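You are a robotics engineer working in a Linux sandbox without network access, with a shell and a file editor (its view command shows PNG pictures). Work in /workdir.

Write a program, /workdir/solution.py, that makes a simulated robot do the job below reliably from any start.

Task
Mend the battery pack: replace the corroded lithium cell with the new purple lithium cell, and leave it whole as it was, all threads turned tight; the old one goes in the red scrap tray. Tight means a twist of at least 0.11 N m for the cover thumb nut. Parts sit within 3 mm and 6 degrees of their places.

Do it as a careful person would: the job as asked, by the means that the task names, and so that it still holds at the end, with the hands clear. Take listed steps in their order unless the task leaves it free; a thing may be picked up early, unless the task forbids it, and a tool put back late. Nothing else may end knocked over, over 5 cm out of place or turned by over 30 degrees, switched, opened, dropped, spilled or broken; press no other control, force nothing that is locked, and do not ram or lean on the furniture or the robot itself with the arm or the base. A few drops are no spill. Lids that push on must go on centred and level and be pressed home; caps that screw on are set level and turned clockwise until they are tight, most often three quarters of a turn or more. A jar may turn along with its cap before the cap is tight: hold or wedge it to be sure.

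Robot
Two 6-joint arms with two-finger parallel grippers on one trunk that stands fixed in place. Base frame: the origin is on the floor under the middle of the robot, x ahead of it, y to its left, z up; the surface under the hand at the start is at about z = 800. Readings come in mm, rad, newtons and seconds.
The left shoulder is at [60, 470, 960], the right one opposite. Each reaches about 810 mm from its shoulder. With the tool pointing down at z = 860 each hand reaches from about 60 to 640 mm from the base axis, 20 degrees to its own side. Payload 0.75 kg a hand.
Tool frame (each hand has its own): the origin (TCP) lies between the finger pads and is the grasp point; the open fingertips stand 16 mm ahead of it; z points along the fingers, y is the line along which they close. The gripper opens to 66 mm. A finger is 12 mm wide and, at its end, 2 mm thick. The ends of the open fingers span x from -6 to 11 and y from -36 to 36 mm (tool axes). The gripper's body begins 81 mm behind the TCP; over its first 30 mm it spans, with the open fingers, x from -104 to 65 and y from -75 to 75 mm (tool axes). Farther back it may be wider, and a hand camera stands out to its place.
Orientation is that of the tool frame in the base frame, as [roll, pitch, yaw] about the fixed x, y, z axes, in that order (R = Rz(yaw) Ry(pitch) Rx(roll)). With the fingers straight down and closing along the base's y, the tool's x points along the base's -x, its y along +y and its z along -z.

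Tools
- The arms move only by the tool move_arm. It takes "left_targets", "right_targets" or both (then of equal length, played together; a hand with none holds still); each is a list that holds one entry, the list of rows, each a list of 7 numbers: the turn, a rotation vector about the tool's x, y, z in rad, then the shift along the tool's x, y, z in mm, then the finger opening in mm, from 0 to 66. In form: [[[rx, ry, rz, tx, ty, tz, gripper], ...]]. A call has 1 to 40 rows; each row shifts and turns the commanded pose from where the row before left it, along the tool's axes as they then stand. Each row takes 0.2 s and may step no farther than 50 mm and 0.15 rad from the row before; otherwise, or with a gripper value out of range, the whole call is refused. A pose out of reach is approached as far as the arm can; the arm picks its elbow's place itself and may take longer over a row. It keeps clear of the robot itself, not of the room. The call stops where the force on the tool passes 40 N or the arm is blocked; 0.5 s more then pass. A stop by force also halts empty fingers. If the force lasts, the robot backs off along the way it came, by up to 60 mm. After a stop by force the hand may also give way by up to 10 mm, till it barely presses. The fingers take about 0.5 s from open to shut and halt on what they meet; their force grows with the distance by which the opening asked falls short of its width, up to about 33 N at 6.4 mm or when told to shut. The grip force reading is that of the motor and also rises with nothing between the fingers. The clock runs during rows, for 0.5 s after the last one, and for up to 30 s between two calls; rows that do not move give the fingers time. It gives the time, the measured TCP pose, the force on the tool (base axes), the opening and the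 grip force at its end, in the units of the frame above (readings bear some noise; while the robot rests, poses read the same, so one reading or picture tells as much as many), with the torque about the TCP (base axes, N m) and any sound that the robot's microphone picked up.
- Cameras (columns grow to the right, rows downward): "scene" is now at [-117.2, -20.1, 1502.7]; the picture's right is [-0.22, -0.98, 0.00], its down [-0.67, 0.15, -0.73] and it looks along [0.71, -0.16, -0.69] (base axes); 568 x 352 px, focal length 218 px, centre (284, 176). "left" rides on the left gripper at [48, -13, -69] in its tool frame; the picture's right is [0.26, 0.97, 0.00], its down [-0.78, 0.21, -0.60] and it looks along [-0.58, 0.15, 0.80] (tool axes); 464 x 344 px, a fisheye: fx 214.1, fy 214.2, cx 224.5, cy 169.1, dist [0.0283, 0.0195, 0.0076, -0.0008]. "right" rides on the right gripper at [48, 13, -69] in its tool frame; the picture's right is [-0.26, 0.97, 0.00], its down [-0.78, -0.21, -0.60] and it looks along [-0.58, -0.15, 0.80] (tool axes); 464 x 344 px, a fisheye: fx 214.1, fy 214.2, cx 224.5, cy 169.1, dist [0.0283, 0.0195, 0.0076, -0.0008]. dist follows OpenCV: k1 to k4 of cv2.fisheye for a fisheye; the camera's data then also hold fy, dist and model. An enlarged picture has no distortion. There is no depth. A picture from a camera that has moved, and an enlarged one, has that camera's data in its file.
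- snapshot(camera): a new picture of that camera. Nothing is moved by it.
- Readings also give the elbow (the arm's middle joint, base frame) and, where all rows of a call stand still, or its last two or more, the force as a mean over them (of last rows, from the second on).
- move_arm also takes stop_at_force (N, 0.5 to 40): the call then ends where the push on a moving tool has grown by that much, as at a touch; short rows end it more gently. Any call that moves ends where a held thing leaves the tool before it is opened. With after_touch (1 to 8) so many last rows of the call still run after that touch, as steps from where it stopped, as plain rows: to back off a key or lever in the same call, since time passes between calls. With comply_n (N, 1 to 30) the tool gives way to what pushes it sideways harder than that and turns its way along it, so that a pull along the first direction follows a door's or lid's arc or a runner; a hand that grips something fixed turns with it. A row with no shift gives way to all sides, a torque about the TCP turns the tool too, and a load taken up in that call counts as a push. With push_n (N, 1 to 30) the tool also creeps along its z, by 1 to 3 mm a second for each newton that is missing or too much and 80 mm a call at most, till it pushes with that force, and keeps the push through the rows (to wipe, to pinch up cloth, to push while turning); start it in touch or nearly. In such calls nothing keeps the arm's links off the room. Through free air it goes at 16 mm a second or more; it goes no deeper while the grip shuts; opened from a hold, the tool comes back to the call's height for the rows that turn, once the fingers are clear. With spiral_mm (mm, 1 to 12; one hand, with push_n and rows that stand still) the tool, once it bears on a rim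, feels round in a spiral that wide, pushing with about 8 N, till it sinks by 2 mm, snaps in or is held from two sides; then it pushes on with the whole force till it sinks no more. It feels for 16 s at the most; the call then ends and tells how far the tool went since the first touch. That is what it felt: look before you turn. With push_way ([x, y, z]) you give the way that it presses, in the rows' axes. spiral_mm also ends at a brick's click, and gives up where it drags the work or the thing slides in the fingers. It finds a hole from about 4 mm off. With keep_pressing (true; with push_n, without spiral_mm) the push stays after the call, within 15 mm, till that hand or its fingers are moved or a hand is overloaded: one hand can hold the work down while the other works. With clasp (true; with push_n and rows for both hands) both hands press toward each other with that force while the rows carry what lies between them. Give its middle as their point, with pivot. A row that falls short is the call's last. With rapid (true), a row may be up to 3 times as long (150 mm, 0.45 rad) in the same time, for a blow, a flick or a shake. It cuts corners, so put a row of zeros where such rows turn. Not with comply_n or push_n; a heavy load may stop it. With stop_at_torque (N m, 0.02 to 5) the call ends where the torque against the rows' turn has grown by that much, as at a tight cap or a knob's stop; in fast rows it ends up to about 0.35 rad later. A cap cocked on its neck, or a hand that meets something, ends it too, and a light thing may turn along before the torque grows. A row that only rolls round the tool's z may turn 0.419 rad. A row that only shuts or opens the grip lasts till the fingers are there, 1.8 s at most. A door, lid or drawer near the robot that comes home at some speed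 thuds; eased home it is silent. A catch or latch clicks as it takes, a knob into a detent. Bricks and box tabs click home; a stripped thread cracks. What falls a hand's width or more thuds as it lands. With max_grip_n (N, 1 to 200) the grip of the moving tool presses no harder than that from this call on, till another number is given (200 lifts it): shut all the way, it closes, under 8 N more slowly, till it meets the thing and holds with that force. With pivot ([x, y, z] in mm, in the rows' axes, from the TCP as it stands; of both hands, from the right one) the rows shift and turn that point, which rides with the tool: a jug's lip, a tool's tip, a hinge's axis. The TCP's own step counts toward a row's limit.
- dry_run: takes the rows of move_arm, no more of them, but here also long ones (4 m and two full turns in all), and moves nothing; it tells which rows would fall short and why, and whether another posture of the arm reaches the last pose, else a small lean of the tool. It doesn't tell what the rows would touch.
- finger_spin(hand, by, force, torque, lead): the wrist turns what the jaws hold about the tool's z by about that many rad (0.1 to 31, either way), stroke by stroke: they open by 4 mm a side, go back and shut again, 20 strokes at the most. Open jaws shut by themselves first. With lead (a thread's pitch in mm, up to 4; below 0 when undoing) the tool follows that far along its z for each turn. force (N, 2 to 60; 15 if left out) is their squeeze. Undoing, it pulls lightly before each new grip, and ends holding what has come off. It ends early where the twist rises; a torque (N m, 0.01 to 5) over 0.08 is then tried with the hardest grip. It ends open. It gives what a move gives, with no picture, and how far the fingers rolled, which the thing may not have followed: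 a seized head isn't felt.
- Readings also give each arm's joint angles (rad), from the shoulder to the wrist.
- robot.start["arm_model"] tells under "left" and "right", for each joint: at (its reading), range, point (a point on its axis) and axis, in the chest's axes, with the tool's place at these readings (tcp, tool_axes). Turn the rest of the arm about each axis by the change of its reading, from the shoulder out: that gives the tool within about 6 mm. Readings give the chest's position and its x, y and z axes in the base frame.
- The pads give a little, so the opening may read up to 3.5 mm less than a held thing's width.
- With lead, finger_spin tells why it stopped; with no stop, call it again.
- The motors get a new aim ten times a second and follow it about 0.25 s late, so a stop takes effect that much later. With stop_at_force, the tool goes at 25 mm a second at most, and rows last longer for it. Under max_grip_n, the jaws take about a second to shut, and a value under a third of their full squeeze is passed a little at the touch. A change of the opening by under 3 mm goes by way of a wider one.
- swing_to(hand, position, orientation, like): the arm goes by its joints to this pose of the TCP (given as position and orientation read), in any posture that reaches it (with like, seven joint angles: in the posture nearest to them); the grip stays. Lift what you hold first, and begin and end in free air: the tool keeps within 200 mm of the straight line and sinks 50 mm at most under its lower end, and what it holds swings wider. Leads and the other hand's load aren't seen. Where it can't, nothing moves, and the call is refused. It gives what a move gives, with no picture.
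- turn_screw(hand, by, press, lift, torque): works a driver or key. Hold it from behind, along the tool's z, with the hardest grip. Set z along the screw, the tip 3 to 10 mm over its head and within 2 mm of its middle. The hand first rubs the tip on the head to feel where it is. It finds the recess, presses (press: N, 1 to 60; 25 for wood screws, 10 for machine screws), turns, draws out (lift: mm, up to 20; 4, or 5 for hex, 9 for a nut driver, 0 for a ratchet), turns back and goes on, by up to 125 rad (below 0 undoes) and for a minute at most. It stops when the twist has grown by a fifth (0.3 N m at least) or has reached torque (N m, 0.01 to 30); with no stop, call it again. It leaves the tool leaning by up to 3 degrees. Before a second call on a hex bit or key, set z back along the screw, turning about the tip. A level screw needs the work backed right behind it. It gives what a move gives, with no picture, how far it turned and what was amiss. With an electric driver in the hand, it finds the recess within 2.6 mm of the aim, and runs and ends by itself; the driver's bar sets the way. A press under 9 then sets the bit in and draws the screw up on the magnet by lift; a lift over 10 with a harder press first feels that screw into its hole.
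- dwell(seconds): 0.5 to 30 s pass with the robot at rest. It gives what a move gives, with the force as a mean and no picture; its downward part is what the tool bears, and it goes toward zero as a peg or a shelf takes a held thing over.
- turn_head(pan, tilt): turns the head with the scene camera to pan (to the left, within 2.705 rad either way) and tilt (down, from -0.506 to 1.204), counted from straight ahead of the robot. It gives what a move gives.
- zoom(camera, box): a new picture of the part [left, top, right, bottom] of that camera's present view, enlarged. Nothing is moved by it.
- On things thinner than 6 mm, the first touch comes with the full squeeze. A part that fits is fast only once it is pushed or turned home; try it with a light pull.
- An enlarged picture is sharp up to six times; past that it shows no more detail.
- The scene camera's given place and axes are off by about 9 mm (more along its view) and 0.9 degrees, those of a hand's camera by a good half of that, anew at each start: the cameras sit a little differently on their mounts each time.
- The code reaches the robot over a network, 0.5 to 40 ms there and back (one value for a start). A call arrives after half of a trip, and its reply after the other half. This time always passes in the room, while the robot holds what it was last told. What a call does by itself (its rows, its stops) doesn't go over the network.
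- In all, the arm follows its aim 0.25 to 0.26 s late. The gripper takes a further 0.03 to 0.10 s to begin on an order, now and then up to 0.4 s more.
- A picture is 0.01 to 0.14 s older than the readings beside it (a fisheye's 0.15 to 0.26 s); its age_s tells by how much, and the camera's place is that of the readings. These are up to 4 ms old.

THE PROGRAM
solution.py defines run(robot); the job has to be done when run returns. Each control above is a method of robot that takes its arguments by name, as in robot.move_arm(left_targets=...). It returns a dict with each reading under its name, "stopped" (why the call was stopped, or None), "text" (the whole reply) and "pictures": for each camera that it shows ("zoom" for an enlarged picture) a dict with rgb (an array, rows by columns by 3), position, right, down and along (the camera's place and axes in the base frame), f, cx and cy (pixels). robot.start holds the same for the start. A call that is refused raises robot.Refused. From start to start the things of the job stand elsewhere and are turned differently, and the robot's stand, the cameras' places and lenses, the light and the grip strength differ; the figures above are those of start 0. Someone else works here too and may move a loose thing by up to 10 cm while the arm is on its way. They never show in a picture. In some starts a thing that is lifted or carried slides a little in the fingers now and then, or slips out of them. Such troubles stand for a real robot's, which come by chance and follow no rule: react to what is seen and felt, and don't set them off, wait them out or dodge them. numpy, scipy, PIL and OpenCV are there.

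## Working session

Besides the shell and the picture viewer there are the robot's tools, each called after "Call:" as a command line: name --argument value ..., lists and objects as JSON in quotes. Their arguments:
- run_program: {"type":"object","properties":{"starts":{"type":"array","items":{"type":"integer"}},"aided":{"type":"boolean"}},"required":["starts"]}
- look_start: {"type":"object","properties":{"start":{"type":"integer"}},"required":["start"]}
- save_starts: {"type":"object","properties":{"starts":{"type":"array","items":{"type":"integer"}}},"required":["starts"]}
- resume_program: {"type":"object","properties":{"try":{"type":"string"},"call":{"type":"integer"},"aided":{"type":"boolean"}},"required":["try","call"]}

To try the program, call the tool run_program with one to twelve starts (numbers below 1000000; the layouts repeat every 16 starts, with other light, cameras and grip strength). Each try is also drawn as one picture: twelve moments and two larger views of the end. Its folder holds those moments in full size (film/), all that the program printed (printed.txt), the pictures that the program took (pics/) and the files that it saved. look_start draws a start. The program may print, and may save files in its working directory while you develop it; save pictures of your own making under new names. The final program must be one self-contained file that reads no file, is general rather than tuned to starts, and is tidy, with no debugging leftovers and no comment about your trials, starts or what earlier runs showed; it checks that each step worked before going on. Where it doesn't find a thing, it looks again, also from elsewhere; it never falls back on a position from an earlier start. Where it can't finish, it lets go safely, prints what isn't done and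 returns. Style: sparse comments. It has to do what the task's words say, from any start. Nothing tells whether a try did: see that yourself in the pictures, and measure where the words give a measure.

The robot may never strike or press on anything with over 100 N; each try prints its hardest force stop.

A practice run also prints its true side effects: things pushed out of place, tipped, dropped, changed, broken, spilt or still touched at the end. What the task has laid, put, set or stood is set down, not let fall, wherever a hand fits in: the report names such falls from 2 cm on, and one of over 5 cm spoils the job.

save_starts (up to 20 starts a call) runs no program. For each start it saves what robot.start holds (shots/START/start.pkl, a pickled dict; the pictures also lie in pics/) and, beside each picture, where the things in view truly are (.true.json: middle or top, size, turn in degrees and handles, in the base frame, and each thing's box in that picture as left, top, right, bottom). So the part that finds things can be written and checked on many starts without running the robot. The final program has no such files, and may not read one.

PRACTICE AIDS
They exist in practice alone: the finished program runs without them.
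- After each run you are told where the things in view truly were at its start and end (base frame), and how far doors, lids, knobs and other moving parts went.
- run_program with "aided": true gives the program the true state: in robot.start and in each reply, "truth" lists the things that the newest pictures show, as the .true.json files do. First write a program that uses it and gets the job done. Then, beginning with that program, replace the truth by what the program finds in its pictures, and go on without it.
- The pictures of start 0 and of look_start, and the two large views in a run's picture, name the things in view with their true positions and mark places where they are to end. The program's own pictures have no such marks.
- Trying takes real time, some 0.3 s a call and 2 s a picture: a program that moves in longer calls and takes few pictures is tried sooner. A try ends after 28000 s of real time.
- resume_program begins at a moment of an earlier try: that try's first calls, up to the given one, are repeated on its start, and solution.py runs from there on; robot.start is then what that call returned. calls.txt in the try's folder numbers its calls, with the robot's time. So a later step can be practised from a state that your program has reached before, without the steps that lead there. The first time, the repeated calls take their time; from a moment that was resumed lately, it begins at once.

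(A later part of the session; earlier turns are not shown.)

```bash
cd /workdir && cat src/a_core.py src/c_shapes.py src/e_bench.py
```

```text
"""Replace the corroded cell of the battery pack."""
import copy
from functools import partial
from itertools import chain

import cv2
import numpy as np
from scipy.ndimage import binary_fill_holes, map_coordinates, maximum_filter1d
from scipy.spatial.transform import Rotation

UP = np.array([0.0, 0.0, 1.0])
JOINTS = [0, 1, 3, 4, 5, 6]


# ---------------------------------------------------------------- geometry

def rot(vector):
    return cv2.Rodrigues(np.asarray(vector, float))[0]


def rotvec(matrix):
    return Rotation.from_matrix(matrix).as_rotvec()


def yawed(angle):
    return rot([0, 0, angle])


def unit(v):
    return v / (np.linalg.norm(v, axis=-1, keepdims=True) + 1e-12)


def wrap(angle, period=2 * np.pi):
    return (angle + period / 2) % period - period / 2


def at(xy, z):
    return np.array([xy[0], xy[1], z], float)


def gap(a, b):
    return float(np.hypot(a[0] - b[0], a[1] - b[1]))


def heading(angle):
    return np.array([np.cos(angle), np.sin(angle), 0.0])


def fingers_down(yaw):
    """Tool axes with the fingers straight down; the camera trails behind heading(yaw)."""
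    return yawed(yaw) @ np.diag([-1.0, 1.0, -1.0])


class Pose:
    def __init__(self, p=(0, 0, 0), R=None):
        self.p = np.array(p, float)
        self.R = np.eye(3) if R is None else np.array(R, float)

    def __call__(self, points):
        return np.asarray(points, float) @ self.R.T + self.p

    def __mul__(self, other):
        return Pose(self(other.p), self.R @ other.R)

    def inv(self):
        return Pose(-self.p @ self.R, self.R.T)

    def moved(self, shift=(0, 0, 0), turn=(0, 0, 0)):
        return Pose(self.p + shift, rot(turn) @ self.R)

    @property
    def yaw(self):
        return float(np.arctan2(self.R[1, 0], self.R[0, 0]))

    @property
    def tilt(self):
        return float(np.arccos(np.clip(self.R[2, 2], -1, 1)))

    @property
    def lying(self):
        return self.tilt > 1.0


class Chain:
    """Kinematics of one arm."""

    def __init__(self, start, hand):
        model = start['arm_model'][hand]
        chest = Pose(start['chest position'], np.array(start['chest axes']).T)
        self.zero = np.array(model['at'])[JOINTS]
        self.range = np.array(model['range'])[JOINTS]
        self.points = chest(np.array(model['point'])[JOINTS])
        self.axes = unit(np.array(model['axis'])[JOINTS] @ chest.R.T)
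        self.tool = chest * Pose(model['tcp'], rot(rotvec(np.array(model['tool_axes']).T)))
        self.shoulder = self.points[1]

    def shifted(self, by):
        other = copy.copy(self)
        other.points, other.tool, other.shoulder = self.points + by, self.tool.moved(by), self.shoulder + by
        return other

    def forward(self, q):
        link, axes, points = Pose(), [], []
        for point, axis, angle in zip(self.points, self.axes, q - self.zero):
            axes.append(link.R @ axis)
            points.append(link(point))
            turn = rot(axis * angle)
            link = link * Pose(point - turn @ point, turn)
        tool, axes = link * self.tool, np.array(axes)
        return tool, np.vstack([np.cross(axes, tool.p - np.array(points)).T, axes.T])

    def inverse(self, pose, q):
        """Joint angles for the pose, followed up from q; None where there are none."""
        for _ in range(40):
            tool, jac = self.forward(q)
            x, y, z = tool.R.T
            twist = np.arctan2(y @ pose.R[:, 0], x @ pose.R[:, 0])
            error = np.r_[(pose.p - tool.p) / 300, np.cross(z, pose.R[:, 2]) + twist * z]
            if np.abs(error).max() < 1e-5:
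                return q
            jac[:3] /= 300
            step = np.linalg.solve(jac.T @ jac + 1e-5 * np.eye(6), jac.T @ error)
            q = q + step * min(1.0, 0.3 / np.abs(step[:5]).max(initial=1e-9))
            q[2] = max(q[2], 0.22)
        return None


def solve(residuals, x, spread, soft, rounds=3):
    """Robust Gauss-Newton steps; x is expected within 'spread' of zero."""
    for _ in range(rounds):
        r = residuals(x)
        jac = np.array([residuals(x + 1e-4 * step) - r for step in np.diag(spread)]).T * 1e4
        weighted = jac.T / (soft ** 2 + r ** 2)
        x = x - spread * np.linalg.solve(weighted @ jac + np.eye(len(x)), weighted @ r + x / spread)
    return x


# ---------------------------------------------------------------- the things, in mm

def block(length, width, low, high):
    return np.array([[x * length / 2, y * width / 2, z] for x in (1, -1) for y in (1, -1) for z in (low, high)])


def rounded_box(length, width, low, high, radius, domed=True):
    corners = []
    for sx, sy in ((1, 1), (-1, 1), (-1, -1), (1, -1)):
        middle = np.array([sx * (length / 2 - radius), sy * (width / 2 - radius), 0])
        for angle in np.linspace(0, np.pi / 2, 4):
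            out = heading(angle) * [sx, sy, 0] * radius
            corners.append(middle + out + UP * low)
            for rise in np.linspace(0, np.pi / 2, 5) if domed else [0]:
                corners.append(middle + out * np.cos(rise) + UP * (high - radius * (domed - np.sin(rise))))
    return np.unique(np.round(corners, 4), axis=0)


def drum(x, radius, *heights, sides=32):
    return np.array([heading(a) * radius + [x, 0, z] for a in np.arange(sides) * 2 * np.pi / sides for z in heights])


def finger(side, opening, length=30):
    y = opening / 2 + 0.1
    tip = [[x, y + t, TIP] for x in (8.39, -1.24) for t in (0, 1.62)]
    back = TIP - length
    root = [[8.39 + 0.2 * length, y, back], [-1.24 - 0.35 * length, y, back],
            [8.39 + 0.2 * length, y + 1.62 + 0.43 * length, back],
            [-1.24 - 0.2 * length, y + 1.62 + 0.43 * length, back]]
    return np.array(tip + root) * [1, side, 1]


def hand_points(opening):
    """Points on the fingers, and on the camera and the gripper's body."""
    fingers = [finger(side, opening, length) for side in (1, -1) for length in (20, 45, 70)]
    camera = np.mgrid[28:73:22, -36:37:18, -85:-49:35].reshape(3, -1).T
    body = np.mgrid[-104:66:21, -75:76:25, -111:-80:30].reshape(3, -1).T
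    return np.vstack(fingers), np.vstack([camera, body])


def orange(view):
    return view.tint(20, 41, 0.5)


def brass(view):
    return view.tint(36, 62, 0.35)


def red(view):
    return view.tint(-12, 12, 0.45)


def blue(view):
    return binary_fill_holes(view.tint(205, 240, 0.3))


def purple(view):
    return view.tint(255, 300, 0.22)


def corroded(view):
    return view.tint(10, 130, 0.09)


def dark(view):
    return (view.hsv[2] < 95) | blue(view) | purple(view) | corroded(view)


class Kind:
    """What a thing looks like and how it is held. Its frame lies in the middle of its foot.

    'body' is the room it takes and 'hull' the part of it that has the colour. 'parts' are the outlines
    that show as it stands on the bench; others may show while it is held, lying or perched on the pack.
    'tips' is the height of the fingertips in a grip from above and 'width' what they close on."""

    def __init__(self, body, colour, parts, hull=None, held=None, lying=None, perched=None, tips=0.0, width=0.0):
        self.body, self.colour, self.parts, self.tips, self.width = body, colour, parts, tips, width
        self.hull = body if hull is None else hull
        self.held, self.lying, self.perched = held or parts, lying, perched or parts
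        self.size = np.ptp(body, axis=0)
        self.round = lying is not None
        self.points = np.mgrid[-0.5:0.5:9j, -0.5:0.5:4j, 0:1:3j].reshape(3, -1).T * self.size
        self.toppled = Pose([-self.size[2] / 2, 0, self.size[0] / 2], rot([0, np.pi / 2, 0]))


BENCH = 800.0
TIP = 16.0
STUD = 47.0
PITCH = 24.0
CELL_FOOT, COVER_FOOT, BOARD_FOOT, COVER_TOP, STUD_TOP = 6.0, 42.0, 71.0, 89.0, 98.0

SHELL = rounded_box(122, 45.9, 43, COVER_TOP, 2.08)
BASE = rounded_box(121.4, 45.5, 2, 42.5, 1.5)
PLATE = block(108, 32, 1, 2)
CAN = block(27, 17, 2, 15)
STUDS = [drum(x, 3, 42, STUD_TOP + 1, sides=8) for x in (STUD, -STUD)]
NUTS = [drum(x, 10, COVER_TOP, 110, sides=12) for x in (STUD, -STUD)]
CELLS = [drum(x, 10, 42, 72, sides=12) for x in (PITCH, 0, -PITCH)]
SHELL_PART = Part(SHELL, 'orange', 30, NUTS)
BOARD_PART = Part(PLATE, 'blue', 25, [CAN])
STUD_PART = Part(np.vstack([drum(0, 2, -9, -2.5), drum(0, 1.2, 0)]), '-orange', 25,
                 keep=lambda p: p[:, 2] > -4, spacing=2)

PACK = Kind(block(122, 46, 0, 100), orange,
            [SHELL_PART, Part(BASE, 'dark', 15, [SHELL], lambda p: p[:, 2] < 38, reach=2)],
            block(122, 46, COVER_FOOT, COVER_TOP), [SHELL_PART], tips=58, width=46)
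COVERED = Kind(PACK.body, orange, PACK.parts, PACK.hull, PACK.held, tips=24, width=46)
BOARDED = Kind(block(122, 46, 0, STUD_TOP), dark,
               [Part(PLATE + UP * BOARD_FOOT, 'blue', 25, [CAN + UP * BOARD_FOOT] + STUDS),
                Part(BASE, 'dark', 25, [block(110, 34, 70, 75)] + CELLS + STUDS)],
               np.vstack([block(122, 46, 0, 42), block(108, 32, 73, 73)[::2]]), tips=24, width=46)
BARE = Kind(BOARDED.body, dark, [Part(BASE, 'dark', 25, CELLS + STUDS)], block(122, 46, 0, 42), tips=24, width=46)
COVER = Kind(block(122, 46, 0, 47), orange, [Part(SHELL - UP * COVER_FOOT, 'orange', 30)],
             held=[Part(SHELL - UP * COVER_FOOT, 'orange', 30)]
             + [Part(drum(x, 2.5, 47), '-orange', 25, reach=2, spacing=2) for x in (STUD, -STUD)],
             tips=22, width=46)
BOARD = Kind(block(108, 32, 0, 14), blue, [BOARD_PART], PLATE,
             [BOARD_PART] + [Part(drum(x, 2.5, 2), '-blue', 20, reach=2, spacing=2) for x in (STUD, -STUD)],
             tips=5, width=16)
KNURL, COLLAR = drum(0, 8.9, 3.2, 10.8), drum(0, 5.2, 0.2, 3.2)
BORE_PART = Part(drum(0, 2.23, 11), '-brass', 8, reach=2, spacing=2)
NUT = Kind(drum(0, 9, 0, 11, sides=8), brass,
           [Part(drum(0, 8.9, 0.5, 10.5), 'orange', 20, keep=lambda p: p[:, 2] > 6, spacing=4),
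            Part(drum(0, 2.23, 11), '-orange', 20, reach=2, spacing=2)],
           held=[Part(drum(0, 8.9, 10.5), 'brass', 8, keep=lambda p: p[:, 0] > -2), BORE_PART],
           lying=[Part(KNURL, 'brass', 8, [COLLAR], spacing=4), Part(COLLAR, 'brass', 8, [KNURL], spacing=2)],
           perched=[Part(drum(0, 8.45, 10.1, 11), 'brass', 8, spacing=4), BORE_PART], tips=2, width=17)
WRAP = drum(0, 9, 0.3, 64)
WRAP_PART = Part(WRAP, 'purple', 6, spacing=4)
TERMINAL_PART = Part(drum(0, 5.55, 64.3), '-purple', 10, reach=3, spacing=3)
CELL = Kind(drum(0, 9, 0, 65, sides=8), purple, [WRAP_PART, TERMINAL_PART],
            held=[Part(WRAP, 'purple', 6, keep=lambda p: abs(p[:, 2] - 47) > 15, spacing=4), TERMINAL_PART],
            lying=[WRAP_PART], perched=[TERMINAL_PART], tips=45, width=18)
OLD_CELL = Kind(CELL.body, corroded, [Part(drum(0, 5.3, 65), 'red', 20, spacing=2)],
                lying=[Part(WRAP, 'tan', 9, spacing=4)], tips=45, width=18)
BASIN = np.vstack([rounded_box(99.7, 84.7, 23, 24, 8, False), rounded_box(92, 77, 1, 1, 8, False)])
TRAY = Kind(block(100, 85, 0, 25), red, [Part(BASIN, 'red', 25)])


class Thing:
    """A loose thing. While it is 'fitted', it sits at 'seat' in the pack; 'grip' is its pose in a hand."""

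    def __init__(self, name, kind, seat=None):
        self.name, self.kind, self.seat = name, kind, seat
        self.pose = self.grip = self.doubted = None
        self.fitted, self.fallen = seat is not None, False

    @property
    def middle(self):
        return self.pose(UP * self.kind.size[2] / 2)

    @property
    def top(self):
        return self.pose(self.kind.body)[:, 2].max()


# ---------------------------------------------------------------- the bench

class Bench:
    """Where the bench is clear, from a picture of the scene camera."""

    STEP = 4.0
    CORNER = np.array([140.0, -480.0])
    GRID = CORNER + STEP * np.moveaxis(np.mgrid[:150, :260], 0, -1)
    CLUTTER = 45.0

    def __init__(self, view, things, before=None):
        pixels = view.pixels(np.dstack([self.GRID, np.full(self.GRID.shape[:2], BENCH)]))
        grey = cv2.GaussianBlur(view.rgb.min(2), (0, 0), 1.2)
        slope = np.hypot(*np.gradient(grey)) / (grey + 20)
        plain = (slope < 0.022) & (view.hsv[1] < 0.2) & (grey > 70)
        labels = cv2.connectedComponents(plain.astype(np.uint8), connectivity=4)[1]
        bench = labels == 1 + np.bincount(labels[plain], grey[plain] ** 2)[1:].argmax()
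        bench = cv2.dilate(bench.astype(np.uint8), np.ones((3, 3)))
        self.clear = (sample(bench, pixels, 0) > 0) & view.inside(pixels)
        self.behind = {t: sample(view.shadow([t.pose(t.kind.body)], 9), pixels, 0) > 0 for t in things}
        self.unseen = np.any([np.zeros_like(self.clear), *self.behind.values()], axis=0)
        self.ever = self.clear | self.unseen | (before.ever if before else False)

    def open(self, points):
        """Whether these places are on the part of the bench that is not always cluttered."""
        return self.read(cv2.dilate(self.ever.astype(np.uint8), np.ones((3, 3))), points) > 0

    def read(self, grid, points):
        return map_coordinates(grid, np.moveaxis((points[..., :2] - self.CORNER) / self.STEP, -1, 0),
                               order=0, mode='nearest')

    def footprint(self, thing):
        corners = (thing.pose(thing.kind.body)[:, 1::-1] - self.CORNER[::-1]) / self.STEP
        hull = cv2.convexHull(np.round(corners).astype(np.int32))
        return cv2.fillConvexPoly(np.zeros(self.clear.shape, np.uint8), hull, 1) > 0

    def heights(self, things, margin):
        """How high things stand at each place, or within 'margin' of it."""
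        grid = np.where(self.clear | self.unseen, 0, self.CLUTTER).astype(np.float32)
        grid = cv2.morphologyEx(grid, cv2.MORPH_OPEN, np.ones((3, 3)))
        for thing in things:
            grid = np.maximum(grid, self.footprint(thing) * np.float32(thing.top - BENCH))
        size = 2 * int(margin / self.STEP) + 1
        return cv2.dilate(grid, cv2.getStructuringElement(cv2.MORPH_ELLIPSE, (size, size))) + BENCH

    def room(self, things, leaving):
        """The distance from each place to the nearest thing or edge, once 'leaving' has left."""
        free = self.clear
        if leaving in self.behind:
            close = cv2.dilate(self.footprint(leaving).astype(np.uint8), np.ones((9, 9))) > 0
            free = free | self.behind[leaving] & close
        for thing in things:
            free = free & ~self.footprint(thing)
        return cv2.distanceTransform(free.astype(np.uint8), cv2.DIST_L2, 5) * self.STEP
```

```bash
cd /workdir && cat src/d_arm.py src/b_vision.py
```

```text
# ---------------------------------------------------------------- the arms

class Failed(Exception):
    """A step did not work; it may on another attempt."""


class Dropped(Failed):
    """What the hand held has left it."""


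class Arm:
    """One arm. Poses and joint angles are true ones: the readings with the calibration applied."""

    SLACK = np.array([3, 15, 5, 4, 5, 3]) * 1e-3
    SAG = np.array([0, 42, 24, 0, 0, 0]) * 1e-6
    GIVE = np.array([0, 7.5, 4.3, 0, 0, 0]) * 1e-6
    ROLL = 2.85

    def __init__(self, robot, hand):
        self.robot, self.hand = robot, hand
        self.side = 1 if hand == 'left' else -1
        self.chain = self.model = Chain(robot.start, hand)
        self.offsets, self.trim = np.zeros(6), np.zeros(6)
        self.load, self.calibrated, self.failures = None, False, 0
        self.take(robot.start)
        self.aim, self.asked = None, 66.0
        self.white = white_of(robot.start['pictures'][hand])
        self.wide = View(robot.start['pictures'][hand])
        self.mount = self.reading.inv() * self.wide.eye

    def take(self, reply):
        def get(name):
            return np.array(reply[f'{self.hand}_{name}'], float)
        self.reading = Pose(get('position'), Rotation.from_euler('xyz', get('orientation')).as_matrix())
        rough = get('joint angles')[JOINTS]
        fine = self.model.inverse(self.reading, rough)
        self.read = rough if fine is None else fine
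        self.opening, self.force, self.torque = float(get('opening')), get('ft_force'), get('wrist_torque')
        self.stopped = reply.get('stopped')
        if self.stopped:
            self.aim = None
        if self.load and self.opening < self.load.kind.width - 5:
            raise Dropped(f'{self.load.name} left the fingers')

    @property
    def q(self):
        return self.read + self.offsets

    @property
    def pose(self):
        return self.chain.forward(self.q)[0]

    @property
    def handicap(self):
        """The cost of the calibration, while that is still to do."""
        return 0 if self.calibrated else 25 + 100 * self.failures

    def reach(self, pose, roll=None, spare=0.08):
        """Joint angles for a pose that keep 'spare' from the limits, or None. With 'roll', the wrist takes that."""
        if np.linalg.norm(pose([0, 0, -200]) - self.chain.shoulder) > 620 - 100 * spare:
            return None
        q = self.chain.inverse(pose, self.q)
        if q is None:
            return None
        q[5] = (wrap(q[5] - self.offsets[5]) if roll is None else roll) + self.offsets[5]
        left = np.ptp(self.chain.range, axis=1) / 2 - np.abs(q - self.offsets - self.chain.range.mean(1))
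        return q if left.min() > 0.02 + spare and q[4] > 0.12 + 3 * spare else None

    def joints(self, pose, roll=None):
        q = self.reach(pose, roll, 0.0)
        if q is None:
            raise Failed('a place is out of reach')
        return q

    def outward(self, place):
        return unit(at(place, 0) - at(self.chain.shoulder, 0))

    def stretch(self, places):
        """How far these places lie beyond the reach of the upright hand."""
        return np.linalg.norm(places[..., :2] - self.chain.shoulder[:2], axis=-1) - 570

    def upright(self, place):
        out = self.outward(place)
        return Pose(place, fingers_down(np.arctan2(out[1], out[0])))

    def facing(self, target, distance):
        """A pose that points at the target from this far, leaning no more than it must."""
        for lean in np.arange(0, 1.1, 0.08):
            pose = self.upright(target) * Pose(R=rot([0, -lean, 0])) * Pose(-UP * distance)
            if self.reach(pose.moved(UP * 15 + self.outward(target) * 8), 0.0) is not None:
                return pose
        raise Failed('a place is too far off to look at')

    def order(self, q, way=0.0, push=0.0):
        """The pose to command so that soft, sticking joints going this way end at q."""
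        lever = self.chain.forward(q)[1][2]
        lead = self.SLACK * way + (self.SAG - self.GIVE * push) * lever
        return self.model.forward(q - self.offsets + self.trim + lead)[0]

    def send(self, rows):
        self.take(self.robot.move_arm(**{self.hand + '_targets': [rows]}))

    def anchor(self):
        """Rows count from the last command, which is not known after a stop: gives a new one."""
        if self.aim is None:
            self.aim = self.reading
            self.swing(self.order(self.q))
            self.aim = self.aim or self.reading

    def follow(self, orders):
        self.anchor()
        rows = []
        for order in orders:
            step = self.aim.inv() * order
            turn = rotvec(step.R)
            count = int(max(np.linalg.norm(step.p) / 45, np.linalg.norm(turn) / 0.145)) + 1
            for k in range(count):
                shift = rot(turn * k / count).T @ step.p / count
                rows.append([*map(float, turn / count), *map(float, shift), self.asked])
            self.aim = order
        for first in range(0, len(rows), 40):
            self.send(rows[first:first + 40])
            if self.stopped:
                break

    def line(self, goal, step):
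        """Poses and wrist angles on the straight way to these joint angles."""
        start = self.q
        a, b = (self.chain.forward(np.r_[q[:5], 0])[0] for q in (start, goal))
        turn = rotvec(b.R @ a.R.T)
        whole = np.linalg.norm(turn) + abs(goal[5] - start[5])
        shares = np.linspace(0, 1, int(max(np.linalg.norm(b.p - a.p) / step, whole / 0.13)) + 2)
        rolls = start[5] + (goal[5] - start[5]) * shares
        return [(a.moved((b.p - a.p) * share, turn * share) * Pose(R=yawed(-roll * self.side)), roll)
                for share, roll in zip(shares, rolls)]

    def go(self, line):
        path = [self.q]
        for pose, roll in line:
            nearer = (pose.moved(-self.outward(pose.p) * back) for back in (0, 3, 8, 16, 32, 64))
            q = next((q for q in (self.chain.inverse(p, path[-1]) for p in nearer) if q is not None), path[-1])
            path.append(np.r_[q[:5], roll])
        ways = np.clip(np.diff(path, axis=0) * min(len(line), 6) / 0.004, -1, 1)
        self.follow([self.order(q, way) for q, way in zip(path[1:], ways)])

    def glide(self, goal, step=25.0):
        """Goes in a straight line to a pose or to joint angles."""
        self.go(self.line(self.joints(goal) if isinstance(goal, Pose) else goal, step)[1:])

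    def lift(self, by, step=25.0):
        heights = np.linspace(0, by, int(abs(by) / step) + 2)[1:]
        self.go([(self.pose.moved(UP * z), self.q[5]) for z in heights])

    def swing(self, order):
        angles = Rotation.from_matrix(order.R).as_euler('xyz')
        try:
            reply = self.robot.swing_to(hand=self.hand, position=order.p.tolist(), orientation=angles.tolist(),
                                        like=np.insert(self.read, 2, 0).tolist())
        except self.robot.Refused:
            log('REFUSED swing')  #dev
            self.follow([order])
        else:
            self.aim = order
            self.take(reply)

    def run_up(self, q):
        """The change of the joints from which they come down on q, each from one side."""
        jac = self.chain.forward(q)[1]
        back = np.linalg.solve(jac, np.r_[UP * 8, np.zeros(3)])
        back[[0, 3, 5]] = 0.005, -0.012 * np.sign(jac[:2, 0] @ jac[:2, 3]), 0.01
        return back

    def sink(self, q):
        self.swing(self.order(q, -np.sign(self.run_up(q))))

    def settle(self, goal, tolerance=0.5, tries=6):
        """Comes down on a pose till it is met; gives the miss."""
        q = self.joints(goal) if isinstance(goal, Pose) else goal
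        goal, back, trim = self.chain.forward(q)[0], self.run_up(q), self.trim
        for attempt in range(tries):
            self.swing(self.order(q + back + np.sign(back) * 0.004, np.sign(back)))
            self.sink(q)
            miss = goal.p - self.pose.p
            if np.linalg.norm(miss) > 9 or attempt and miss[2] < -2:
                self.trim = trim
                break
            self.trim = self.trim + np.clip(q - self.q, -0.02, 0.02) * (0.9 if attempt == 0 else 0.6)
            if np.hypot(*miss[:2]) < tolerance and abs(miss[2]) < 1 + tolerance:
                break
        return miss

    def press(self, force):
        """Holds the place, bearing down with about this force."""
        self.follow([self.order(self.q, 0.0, force)])

    def roll(self, by):
        """Turns the wrist alone; positive is clockwise seen from above."""
        self.anchor()
        count = int(abs(by) / 0.41) + 1
        self.aim = self.aim * Pose(R=yawed(by))
        self.send([[0, 0, float(by / count), 0, 0, 0, self.asked]] * count + self.pause(min(count, 2)))

    def twist(self):
        """The clockwise torque of the wrist, as a mean of readings."""
        readings = [self.torque[2]]
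        for _ in range(2):
            self.send(self.pause(1))
            readings.append(self.torque[2])
        return float(np.mean(readings))

    def pause(self, count):
        return [[0, 0, 0, 0, 0, 0, self.asked]] * count

    def roll_to(self, angle):
        self.roll((self.read[5] - angle) * self.side)

    def jaws(self, opening, width=None):
        """Opens the fingers, or shuts them on a thing of this width; tells whether they got there."""
        self.asked = float(opening)
        for _ in range(3):
            self.send(self.pause(1))
            if abs(self.opening - (width or opening)) < 3.3:
                return True
        return False

    def look(self, points=None, margin=14):
        """A picture from the hand's camera, enlarged round these points if any are given."""
        for _ in range(4):
            before = self.read
            self.send(self.pause(1))
            if np.abs(self.read - before).max() < 0.004:
                break
        self.wide.eye = self.pose * self.mount
        picture = None
        if points is not None:
            box = self.wide.box(points, margin)
            if (box[2:] - box[:2]).max() < 300:
                picture = self.robot.zoom(camera=self.hand, box=box.tolist())['pictures']['zoom']
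        view = View(picture or self.robot.snapshot(camera=self.hand)['pictures'][self.hand], self.white)
        view.read, view.opening = self.read, self.opening
        self.place_view(view)
        return view

    def place_view(self, view):
        view.tool = self.chain.forward(view.read + self.offsets)[0]
        view.eye = view.tool * self.mount
        view.hidden = view.shadow([view.tool(finger(side, view.opening, 70)) for side in (1, -1)], 4)

    def calibrate(self, views, kind, guess):
        """Finds the joints' offsets and the camera's mount from views of one thing; gives its pose."""
        spread = np.r_[0.02, 0.02, 0.02, 0.06, 0.06, 0.08, [5.0] * 3, [0.01] * 3, 30, 30, 1, 0.2]
        mount, x = self.mount, np.zeros(16)

        def unpack(x):
            return x[:6], mount.moved(x[6:9], x[9:12]), guess.moved(x[12:15], UP * x[15])

        def misses(x):
            offsets, camera, pose = unpack(x)
            back = pose.inv()
            return np.concatenate([t.misses(back * self.chain.forward(t.view.read + offsets)[0] * camera)
                                   for t in on_thing] + [t.misses(camera) for t in on_fingers])

        for reach in (18, 11, 5, 2.5, 1.3):
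            on_thing, on_fingers = [], []
            for view in views:
                pose = unpack(x)[2]
                if reach == 18:
                    pose = search(view, kind.colour(view), kind.hull, pose, 60, 0.3)[0]
                on_thing.append(Trace(view, kind.parts[:1 if reach > 3 else 2], pose, min(reach, 12)))
                tips = [Part(finger(side, view.opening), 'dark', 30, keep=lambda p: p[:, 2] > -8) for side in (1, -1)]
                on_fingers.append(Trace(view, tips, view.tool, reach, hidden=False))
            if reach == 18:
                x = solve(misses, x, spread, 40)
            x = solve(misses, x, spread, reach * 0.55)
            self.offsets, self.mount, pose = unpack(x)
            for view in views:
                self.place_view(view)
        self.last_fit = x, misses(x), on_thing, on_fingers  #dev

        def share(traces, eye):
            return sum((np.abs(t.misses(eye(t))) < 1.2).sum() for t in traces) / max(1, sum(t.expected for t in traces))

        self.calibrated = (share(on_thing, lambda t: pose.inv() * t.view.eye) > 0.6
                           and share(on_fingers, lambda t: self.mount) > 0.3)
        log('calibration shares', share(on_thing, lambda t: pose.inv() * t.view.eye), share(on_fingers, lambda t: self.mount))  #dev
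        if not self.calibrated:
            self.offsets, self.mount, self.failures = np.zeros(6), mount, self.failures + 1
            raise Failed('the hand camera did not show what was expected')
        return pose


# ---------------------------------------------------------------- pictures

LAYERS = {
    'orange': lambda r, g, b: r - b,
    'red': lambda r, g, b: r - (g + b) / 2,
    'blue': lambda r, g, b: np.maximum(b - r, 0),
    'purple': lambda r, g, b: (r + b) / 2 - g,
    'dark': lambda r, g, b: -r,
    'tan': lambda r, g, b: np.clip(200 * (g - b) / (g + 25), 0, 22),
    'brass': lambda r, g, b: 200 * (g - 0.55 * r - 0.45 * b) / (g + 25),
}


def white_of(picture):
    """The bench's colour in a picture that shows much of it."""
    pixels = np.asarray(picture['rgb'], float).reshape(-1, 3)
    low, high = np.percentile(pixels.sum(1), [82, 96])
    return np.median(pixels[(pixels.sum(1) >= low) & (pixels.sum(1) <= high)], axis=0)


class View:
    """A picture, scaled so that the bench reads 200, with its lens and the camera's pose 'eye'."""

    def __init__(self, picture, white=None):
        white = white_of(picture) if white is None else white
        self.rgb = (np.asarray(picture['rgb']) * (200 / white)).astype(np.float32)
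        self.focal = np.array([picture['f'], picture.get('fy', picture['f'])], float)
        self.centre = np.array([picture['cx'], picture['cy']], float) - 0.3
        self.dist = picture['dist'] if picture.get('model') == 'fisheye' else None
        axes = np.array([picture[k] for k in ('right', 'down', 'along')], float).T
        self.eye = Pose(picture['position'], rot(rotvec(axes)))
        self.hidden = np.zeros(self.rgb.shape[:2], np.uint8)
        self.smooth = cv2.GaussianBlur(self.rgb, (0, 0), 0.7)
        self.hsv = np.moveaxis(cv2.cvtColor(self.smooth, cv2.COLOR_RGB2HSV), -1, 0)

    def lens(self, local):
        x, y, z = np.moveaxis(local, -1, 0)
        if self.dist is None:
            scale = 1 / np.maximum(z, 1.0)
        else:
            radius = np.hypot(x, y) + 1e-9
            angle = np.minimum(np.arctan2(radius, z), 1.6)
            scale = angle * np.polyval([*self.dist[::-1], 1], angle ** 2) / radius
        return self.centre + self.focal * np.stack([x * scale, y * scale], -1)

    def pixels(self, points):
        return self.lens((points - self.eye.p) @ self.eye.R)

    def scale(self, point):
        """Pixels a millimetre at this point."""
        return self.focal[0] / np.linalg.norm(point - self.eye.p, axis=-1)

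    def inside(self, pixels, margin=1):
        size = np.array(self.rgb.shape[1::-1])
        return ((pixels >= margin) & (pixels <= size - 1 - margin)).all(-1)

    def box(self, points, margin=0):
        size = np.array(self.rgb.shape[1::-1])
        pixels = np.clip(self.pixels(points), 0, size)
        return np.r_[np.maximum(pixels.min(0) - margin, 0), np.minimum(pixels.max(0) + margin, size)].astype(int)

    def layer(self, name):
        return LAYERS[name.lstrip('-')](*np.moveaxis(self.smooth, -1, 0)) * (-1 if name[0] == '-' else 1)

    def tint(self, low, high, saturation):
        hue, strength, value = self.hsv
        return ((hue - low) % 360 < high - low) & (strength > saturation) & (value > 30)

    def shadow(self, shapes, margin=0):
        """Mask of what these convex shapes (base frame) cover in the picture."""
        mask = np.zeros_like(self.hidden)
        for corners in shapes:
            pixels = np.clip(outline(self, self.eye, corners, 10)[1], -9000, 9000)
            cv2.fillPoly(mask, [np.round(pixels * 4).astype(np.int32)], 1, shift=2)
        return cv2.dilate(mask, np.ones((2 * margin + 1,) * 2, np.uint8))


def sample(image, pixels, order=1):
    return map_coordinates(image, [pixels[..., 1], pixels[..., 0]], order=order, mode='nearest')


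def outline(view, eye, corners, spacing=6.0):
    """Points on the outline of a convex shape as seen from 'eye', their pixels and outward normals."""
    local = (corners - eye.p) @ eye.R
    towards = unit(unit(local).mean(0))
    side = unit(np.cross([0, 1, 0.01], towards))
    flat = local @ np.array([side, np.cross(towards, side)]).T / np.maximum(local @ towards, 1e-3)[:, None]
    first = cv2.convexHull((flat * 1000).astype(np.float32), returnPoints=False).ravel()
    second = np.roll(first, -1)
    seen = view.lens(local)
    lengths = np.clip(np.linalg.norm(seen[second] - seen[first], axis=1), 1e-6, 1500)
    ends = np.cumsum(lengths)
    count = max(16, ends[-1] // spacing)
    marks = np.arange(0.5, count) * ends[-1] / count
    edge = np.searchsorted(ends, marks)
    runs = (local[second] - local[first])[edge]
    mixed = local[second][edge] - runs * ((ends[edge] - marks) / lengths[edge])[:, None]
    pixels = view.lens(mixed)
    along = unit(view.lens(mixed + unit(runs) * 0.1) - pixels)
    return eye(mixed), pixels, np.stack([along[:, 1], -along[:, 0]], -1)


def find_edges(view, layer, pixels, normals, reach, contrast):
    """Along each normal, the place where the layer falls most steeply."""
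    steps = np.arange(-reach - 2, reach + 2.01, 0.5)
    across = pixels[:, None] + steps[None, :, None] * normals[:, None]
    values = sample(view.layer(layer), across)
    light = np.clip(sample(view.hsv[2], across).max(1) / 220, 0.3, 1)
    fall = values[:, :-8] - values[:, 8:]
    best = fall.argmax(1)
    rows = np.arange(len(best))[:, None]
    window = best[:, None] + np.arange(8)
    slope = np.maximum(values[rows, window] - values[rows, window + 1], 0) ** 2
    shift = (slope * (steps[window] + 0.25)).sum(1) / (slope.sum(1) + 1e-9)
    return pixels + shift[:, None] * normals, fall.max(1) > max(contrast - 6, 0) * light + 6


class Part:
    """A convex shape whose outline shows in one layer, save where 'screens' hide it."""

    def __init__(self, corners, layer, contrast, screens=(), keep=None, reach=99, spacing=6.0):
        self.corners, self.layer, self.contrast = corners, layer, contrast
        self.screens, self.keep, self.reach, self.spacing = screens, keep, reach, spacing


class Trace:
    """The edges found in a view within 'reach' mm of the outline of a body at this pose."""

    def __init__(self, view, parts, pose, reach, hidden=True):
        self.view, self.expected = view, 0
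        rows = []
        for part in parts:
            points, pixels, normals = outline(view, pose.inv() * view.eye, part.corners, part.spacing)
            scale = view.scale(pose(points))
            span = np.clip(min(reach, part.reach) * np.median(scale), 2, 40)
            mask = view.shadow([pose(s) for s in part.screens], 2) | view.hidden * hidden
            found, good = find_edges(view, part.layer, pixels, normals, span, part.contrast)
            due = view.inside(pixels, 2) & (sample(mask, pixels, 0) == 0)
            if part.keep:
                due &= part.keep(points)
            self.expected += due.sum()
            good &= due & view.inside(found, 2) & (sample(mask, found, 0) == 0)
            rows.append(np.hstack([points, found, normals / np.maximum(scale / 2.5, 1)[:, None]])[good])
        self.points, self.found, self.normals = np.hsplit(np.vstack(rows), [3, 5])

    def misses(self, eye):
        """Distances from the edges, in pixels of at least 0.4 mm, for a camera at 'eye' in the body's frame."""
        return ((self.view.lens((self.points - eye.p) @ eye.R) - self.found) * self.normals).sum(1)


def fit(views, parts, pose, spread, reaches=(7, 3.5, 2, 1.2), about=(0, 0, 0)):
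    """The pose at which the outlines match best, and the share of them that do.

    'spread' is how far off the given pose may be: along its x, y, z and round them, at its point 'about'."""
    def shifted(x):
        return pose * Pose(x[:3] + about, rot(x[3:])) * Pose(about).inv()

    def misses(x):
        back = shifted(x).inv()
        return np.concatenate([t.misses(back * t.view.eye) for t in traces])

    x = np.zeros(6)
    for reach in reaches:
        traces = [Trace(view, parts, shifted(x), reach) for view in views]
        x = solve(misses, x, np.array(spread, float), reach * 0.6)
    return shifted(x), (np.abs(misses(x)) < 1.5).sum() / max(12, sum(t.expected for t in traces))


def refit(view, parts, pose, spread, about=(0, 0, 0)):
    """Like fit, for a body that most likely has not moved, but may have by up to 18 mm."""
    searches = (7, 3.5, 2, 1.2), (2, 1.5, 1.2), (18, 12, 7, 3.5, 2, 1.2)
    return max((fit([view], parts, pose, spread, reaches, about) for reaches in searches), key=lambda f: f[1])


def match(view, mask, shape, shifts):
    """For each shift of a shape: the share of the mask just inside its outline less that outside."""
    corners = shifts[:, None] + shape
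    compass = np.array([heading(a)[:2] for a in np.arange(12) * np.pi / 6])
    rim = np.take_along_axis(corners, (view.pixels(corners) @ compass.T).argmax(1)[..., None], 1)
    run = np.roll(rim, -1, 1) - rim
    marks = view.pixels(rim[:, :, None] + run[:, :, None] * np.array([1, 3, 5])[:, None] / 6)
    along = marks[:, :, 2:] - marks[:, :, :1]
    out = unit(along[..., ::-1] * [1, -1]) * np.maximum(3 * view.scale(corners.mean(1)), 1.5)[:, None, None, None]
    inner, outer = marks - out, marks + out
    core = (marks + marks.mean((1, 2), keepdims=True)) / 2
    length = np.linalg.norm(along, axis=-1) * np.ones(3)
    image = np.where(view.hidden, np.nan, cv2.GaussianBlur(mask.astype(np.float32), (0, 0), 1.0))
    gain = 0.7 * sample(image, inner, 0) + 0.3 * sample(image, core, 0) - sample(image, outer, 0)
    weight = length * (view.inside(inner) & view.inside(outer) & np.isfinite(gain))
    whole = length.sum((1, 2)) + 1e-9
    return (np.nan_to_num(gain) * weight).sum((1, 2)) / np.maximum(weight.sum((1, 2)), 0.5 * whole)


def search(view, mask, hull, pose, radius, swing=0.0, step=4.0, allowed=None):
    """The best match for a shape within 'radius' of this pose and within 'swing' of its yaw."""
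    ticks = np.arange(-(radius // step), radius // step + 1) * step
    shifts = np.stack(np.meshgrid(ticks, ticks, [0.0]), -1).reshape(-1, 3)
    middle = pose(hull).mean(0)
    if allowed:
        shifts = shifts[allowed(middle + shifts)]
    centres = view.pixels(middle + shifts)
    size = int(np.median(np.ptp(hull, axis=0)) * view.scale(pose.p)) + 2
    filled, seen = (sample(cv2.blur(image.astype(np.float32), (size, size)), centres, 0)
                    for image in (mask | (view.hidden > 0), mask))
    shifts = shifts[(filled > 0.22) & (seen > 0.05) & view.inside(centres, -size // 3)]
    if not len(shifts):
        return pose, 0.0
    lever = np.linalg.norm((pose(hull) - middle)[:, :2], axis=1).max()
    best, found = -1.0, pose
    for angle in np.linspace(-swing, swing, 2 * int(np.ceil(swing * lever / step / 1.5)) + 1):
        turned = Pose(middle, yawed(angle)) * pose.moved(-middle)
        scores = match(view, mask, turned(hull), shifts) - np.linalg.norm(shifts, axis=1) / 4000
        if scores.max() > best:
            best, found = scores.max(), turned.moved(shifts[scores.argmax()])
    return found, best
```

```bash
cd /workdir && ls runs/044_start69 | head -30; grep -n "" runs/044_start69/log.txt | cut -c1-230 | sed -n '1,20p'; echo ...; grep -n -A60 "== taking off the cover" runs/044_start69/log.txt | cut -c1-250 | head -90
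```

```text
calls.txt
film
film.png
fits.pkl
k0009_001_survey.jpg
k0040_002_survey.jpg
k0047_003_sight.jpg
k0047_004_sight.jpg
k0051_005_confirm.jpg
k0062_006_regard.jpg
k0102_007_survey.jpg
k0103_008_survey.jpg
k0110_009_sight.jpg
k0110_010_sight.jpg
k0114_011_watch.jpg
k0127_012_watch.jpg
k0138_013_watch.jpg
k0149_014_watch.jpg
k0158_015_watch.jpg
k0169_016_watch.jpg
k0180_017_watch.jpg
k0191_018_watch.jpg
k0209_019_regard.jpg
k0220_020_survey.jpg
k0227_021_sight.jpg
k0227_022_sight.jpg
k0231_023_watch.jpg
k0242_024_watch.jpg
k0253_025_watch.jpg
k0262_026_watch.jpg
1:   0.0 #0 CHECKPOINT 0 call 0 cpu 0 []
2:   0.0 #0 == finding the things
3:   9.5 #9    seek the pack 0.81 0.98 [410.1  47.5 799.4] yaw 56.8
4:   9.5 #9    seek the scrap tray 0.79 1.00 [317.4 -87.7 802.2] yaw 85.6
5:   9.5 #9    seek the new cell 0.74 1.00 [ 433.1 -179.1  799.6] yaw -2.1
6:   9.5 #9 survey the pack [410.1  47.5 799.4] yaw 56.8 the scrap tray [317.4 -87.7 802.2] yaw 85.6 the new cell [ 433.1 -179.1  799.6] yaw -2.1
7:   9.5 #9 move the pack [36.21 58.53]
8:  36.2 #37 calibration shares 0.9944320712694877 0.6712871287128713
9:  41.6 #40    shows the pack 0.82 [0. 0. 0.]
10:  41.6 #40    shows the scrap tray 0.78 [3. 0. 0.]
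11:  41.6 #40    shows the new cell 0.82 [0. 0. 0.]
12:  41.6 #40 survey the pack [410.1  47.5 799.4] yaw 56.8 the scrap tray [317.4 -87.7 802.2] yaw 85.6 the new cell [ 433.1 -179.1  799.6] yaw -2.1
13:  41.6 #40    shows the pack 0.82 [0. 0. 0.]
14:  41.6 #40 calibrated left [410.1  47.5 800. ] yaw 56.6 [-0.03  0.13 -0.25  0.99 -0.57  2.37] [2.28 2.41 3.64] [ 59.37 474.89 961.37] share 0.87
15:  50.2 #47    shows the pack 0.77 [0. 0. 0.]
16:  50.2 #47    shows the pack 0.73 [0. 0. 0.]
17:  50.2 #47 sight left the pack [410.3  47.9 800.1] yaw 56.6 share [0.89 0.89 0.89] moved [0.13 0.37 0.12]
18:  54.9 #51 confirm the pack 0.99 [-0.06  0.12 -0.45]
19:  58.0 #54 grasp the pack miss [-0.57  0.44 -1.71] q [ 0.89  0.81  0.93 -0.    1.4  -1.27] lean 0.00
20:  65.4 #62 regard the pack share 0.73 [-0.41  0.03  0.04] [ 0.02 -0.05 -0.19] grip [ 2.28 -0.03 74.16]
...
101: 383.6 #335 == taking off the cover
102- 387.9 #338    shows the pack 0.78 [0. 0. 0.]
103- 387.9 #338    shows the scrap tray 0.78 [3. 0. 0.]
104- 387.9 #338    shows the new cell 0.83 [0. 0. 0.]
105- 387.9 #338    shows thumb nut 1 0.79 [-3.  0.  0.]
106- 387.9 #338    shows thumb nut 2 0.76 [-3.  0.  0.]
107- 387.9 #338 survey the pack [358.   80.6 800. ] yaw 55.3 the scrap tray [317.4 -87.7 802.2] yaw 85.6 the new cell [ 433.1 -179.1  799.6] yaw -2.1 thumb nut 1 [282.2 177.9 800. ] yaw -45.2 thumb nut 2 [342.9 231.8 800. ] yaw -45.2
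108- 396.0 #345    shows the pack 0.77 [ 3. -3.  0.]
109- 396.0 #345    shows the pack 0.74 [0. 0. 0.]
110- 396.0 #345 sight left the pack [358.   80.3 799.9] yaw 55.4 share [0.88 0.88 0.88] moved [ 0.03 -0.25 -0.06]
111- 400.9 #349 confirm the pack 0.98 [ 0.01  0.89 -0.01]
112- 404.1 #352 grasp the cover miss [ 0.06 -0.02  0.46] q [ 0.93  0.58  1.34 -0.    1.23 -1.25] lean 0.00
113- 413.1 #357       NOTE move_arm stopped in row 13 (left hand): the held thing left the tool; the commanded pose is now the measured one ['stopped in row 13 (left hand): the held thing left the tool; the commanded pose is now the measured one']
114- 413.1 #357 TROUBLE taking off the cover the cover left the fingers 
115- 416.7 #361    shows the pack 0.61 [ 0. -3.  0.]
116- 416.7 #361    shows the scrap tray 0.78 [0. 0. 0.]
117- 416.7 #361    shows the new cell 0.82 [0. 0. 0.]
118- 416.7 #361    shows thumb nut 1 0.74 [-3.  0.  0.]
119- 416.7 #361    shows thumb nut 2 0.81 [-3.  0.  0.]
120- 416.7 #361 survey the pack [358.   80.3 799.9] yaw 55.4 the scrap tray [317.4 -87.7 802.2] yaw 85.6 the new cell [ 433.1 -179.1  799.6] yaw -2.1 the cover [359.2 229.9 800. ] yaw 130.0 thumb nut 1 [282.2 177.9 800. ] yaw -45.2 thumb nut 2 [342.9
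121- 424.5 #368    shows the cover 0.11 [24.  3.  0.]
122- 424.5 #368    shows the cover 0.0 [0. 0. 0.]
123- 424.5 #368 sight left the cover [377.4 213.7 800.1] yaw 129.8 share [0.01 0.01 0.01 0.01 0.01] moved [ 18.19 -16.23   0.1 ]
124- 431.4 #376    seek the cover 0.82 1.00 [437.6 204.2 800.2] yaw 117.6
125- 431.4 #376    seek the cover 0.81 1.00 [437.3 204.1 799.2] yaw 117.6
126- 438.8 #383    shows the cover 1.0 [0. 0. 0.]
127- 438.8 #383    shows the cover 0.74 [0. 0. 0.]
128- 438.8 #383 sight left the cover [436.9 204.4 799.8] yaw 117.5 share [0.83 0.83 0.83] moved [-0.68  0.23 -0.43]
129- 438.8 #383 CHECKPOINT 4 call 383 cpu 13 []
130- 438.8 #383 == taking off the contact board
131- 444.6 #386    shows the pack 0.63 [ 0. -3.  0.]
132- 444.6 #386    shows the scrap tray 0.78 [0. 0. 0.]
133- 444.6 #386    shows the new cell 0.83 [0. 0. 0.]
134- 444.6 #386    shows the cover 0.8 [ 0. -3.  0.]
135- 444.6 #386    shows thumb nut 1 0.8 [-3.  0.  0.]
136- 444.6 #386    shows thumb nut 2 0.79 [-3.  0.  0.]
137- 444.6 #386 survey the pack [358.   80.3 799.9] yaw 55.4 the scrap tray [317.4 -87.7 802.2] yaw 85.6 the new cell [ 433.1 -179.1  799.6] yaw -2.1 the cover [436.9 204.4 799.8] yaw 117.5 thumb nut 1 [282.2 177.9 800. ] yaw -45.2 thumb nut 2 [342.9
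138- 452.7 #393    shows the pack 0.75 [3. 0. 0.]
139- 452.7 #393    shows the pack 0.48 [21.  6.  0.]
140- 452.7 #393 sight left the pack [357.   79.9 804.6] yaw 55.4 share [0.34 0.34 0.08 0.31 0.29 0.31 0.23] moved [-1.04 -0.4   4.63]
141- 460.7 #401    seek the pack 0.61 0.00 [530.   76.3 800. ] yaw 0.4
142- 460.7 #401    seek the pack 0.57 0.61 [331.5  41.2 805.3] yaw 54.5
143- 460.7 #401 PACK MOVED BY SOMEONE
144- 472.3 #408    shows the pack 0.58 [18. 24.  0.]
145- 472.3 #408    shows the pack 0.34 [18. 24.  0.]
146- 472.3 #408 sight left the pack [356.9  82.1 812.8] yaw 56.9 share [0.2  0.29 0.21 0.28 0.29 0.41 0.3 ] moved [25.38 40.98  7.59]
147- 472.3 #408 PACK MOVED BY SOMEONE
148- 472.3 #408 PACK MOVED BY SOMEONE
149- 481.0 #415    shows the pack 0.42 [ 9. 18.  0.]
150- 481.0 #415    shows the pack 0.43 [24. -9.  0.]
151- 481.0 #415 sight left the pack [586.1  70.1 801.6] yaw -0.4 share [0.07 0.02 0.1  0.1  0.11 0.14 0.14] moved [56.04 -6.23  1.59]
152- 481.0 #415 PACK MOVED BY SOMEONE
153- 486.4 #418    shows the pack 0.64 [ 0. -3.  0.]
154- 486.4 #418    shows the scrap tray 0.78 [0. 0. 0.]
155- 486.4 #418    shows the new cell 0.82 [0. 0. 0.]
156- 486.4 #418    shows the cover 0.8 [-3. -0.  0.]
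157- 486.4 #418    shows thumb nut 1 0.79 [-3.  0.  0.]
158- 486.4 #418    shows thumb nut 2 0.81 [-3.  0.  0.]
159- 486.4 #418 survey the pack [358.   80.3 799.9] yaw 55.4 the scrap tray [317.4 -87.7 802.2] yaw 85.6 the new cell [ 433.1 -179.1  799.6] yaw -2.1 the cover [436.9 204.4 799.8] yaw 117.5 thumb nut 1 [282.2 177.9 800. ] yaw -45.2 thumb nut 2 [342.9
160- 486.4 #418    seek the pack 0.65 0.82 [357.8  80.4 799.7] yaw 55.9
161- 495.8 #425    shows the pack 0.74 [3. 0. 0.]
```

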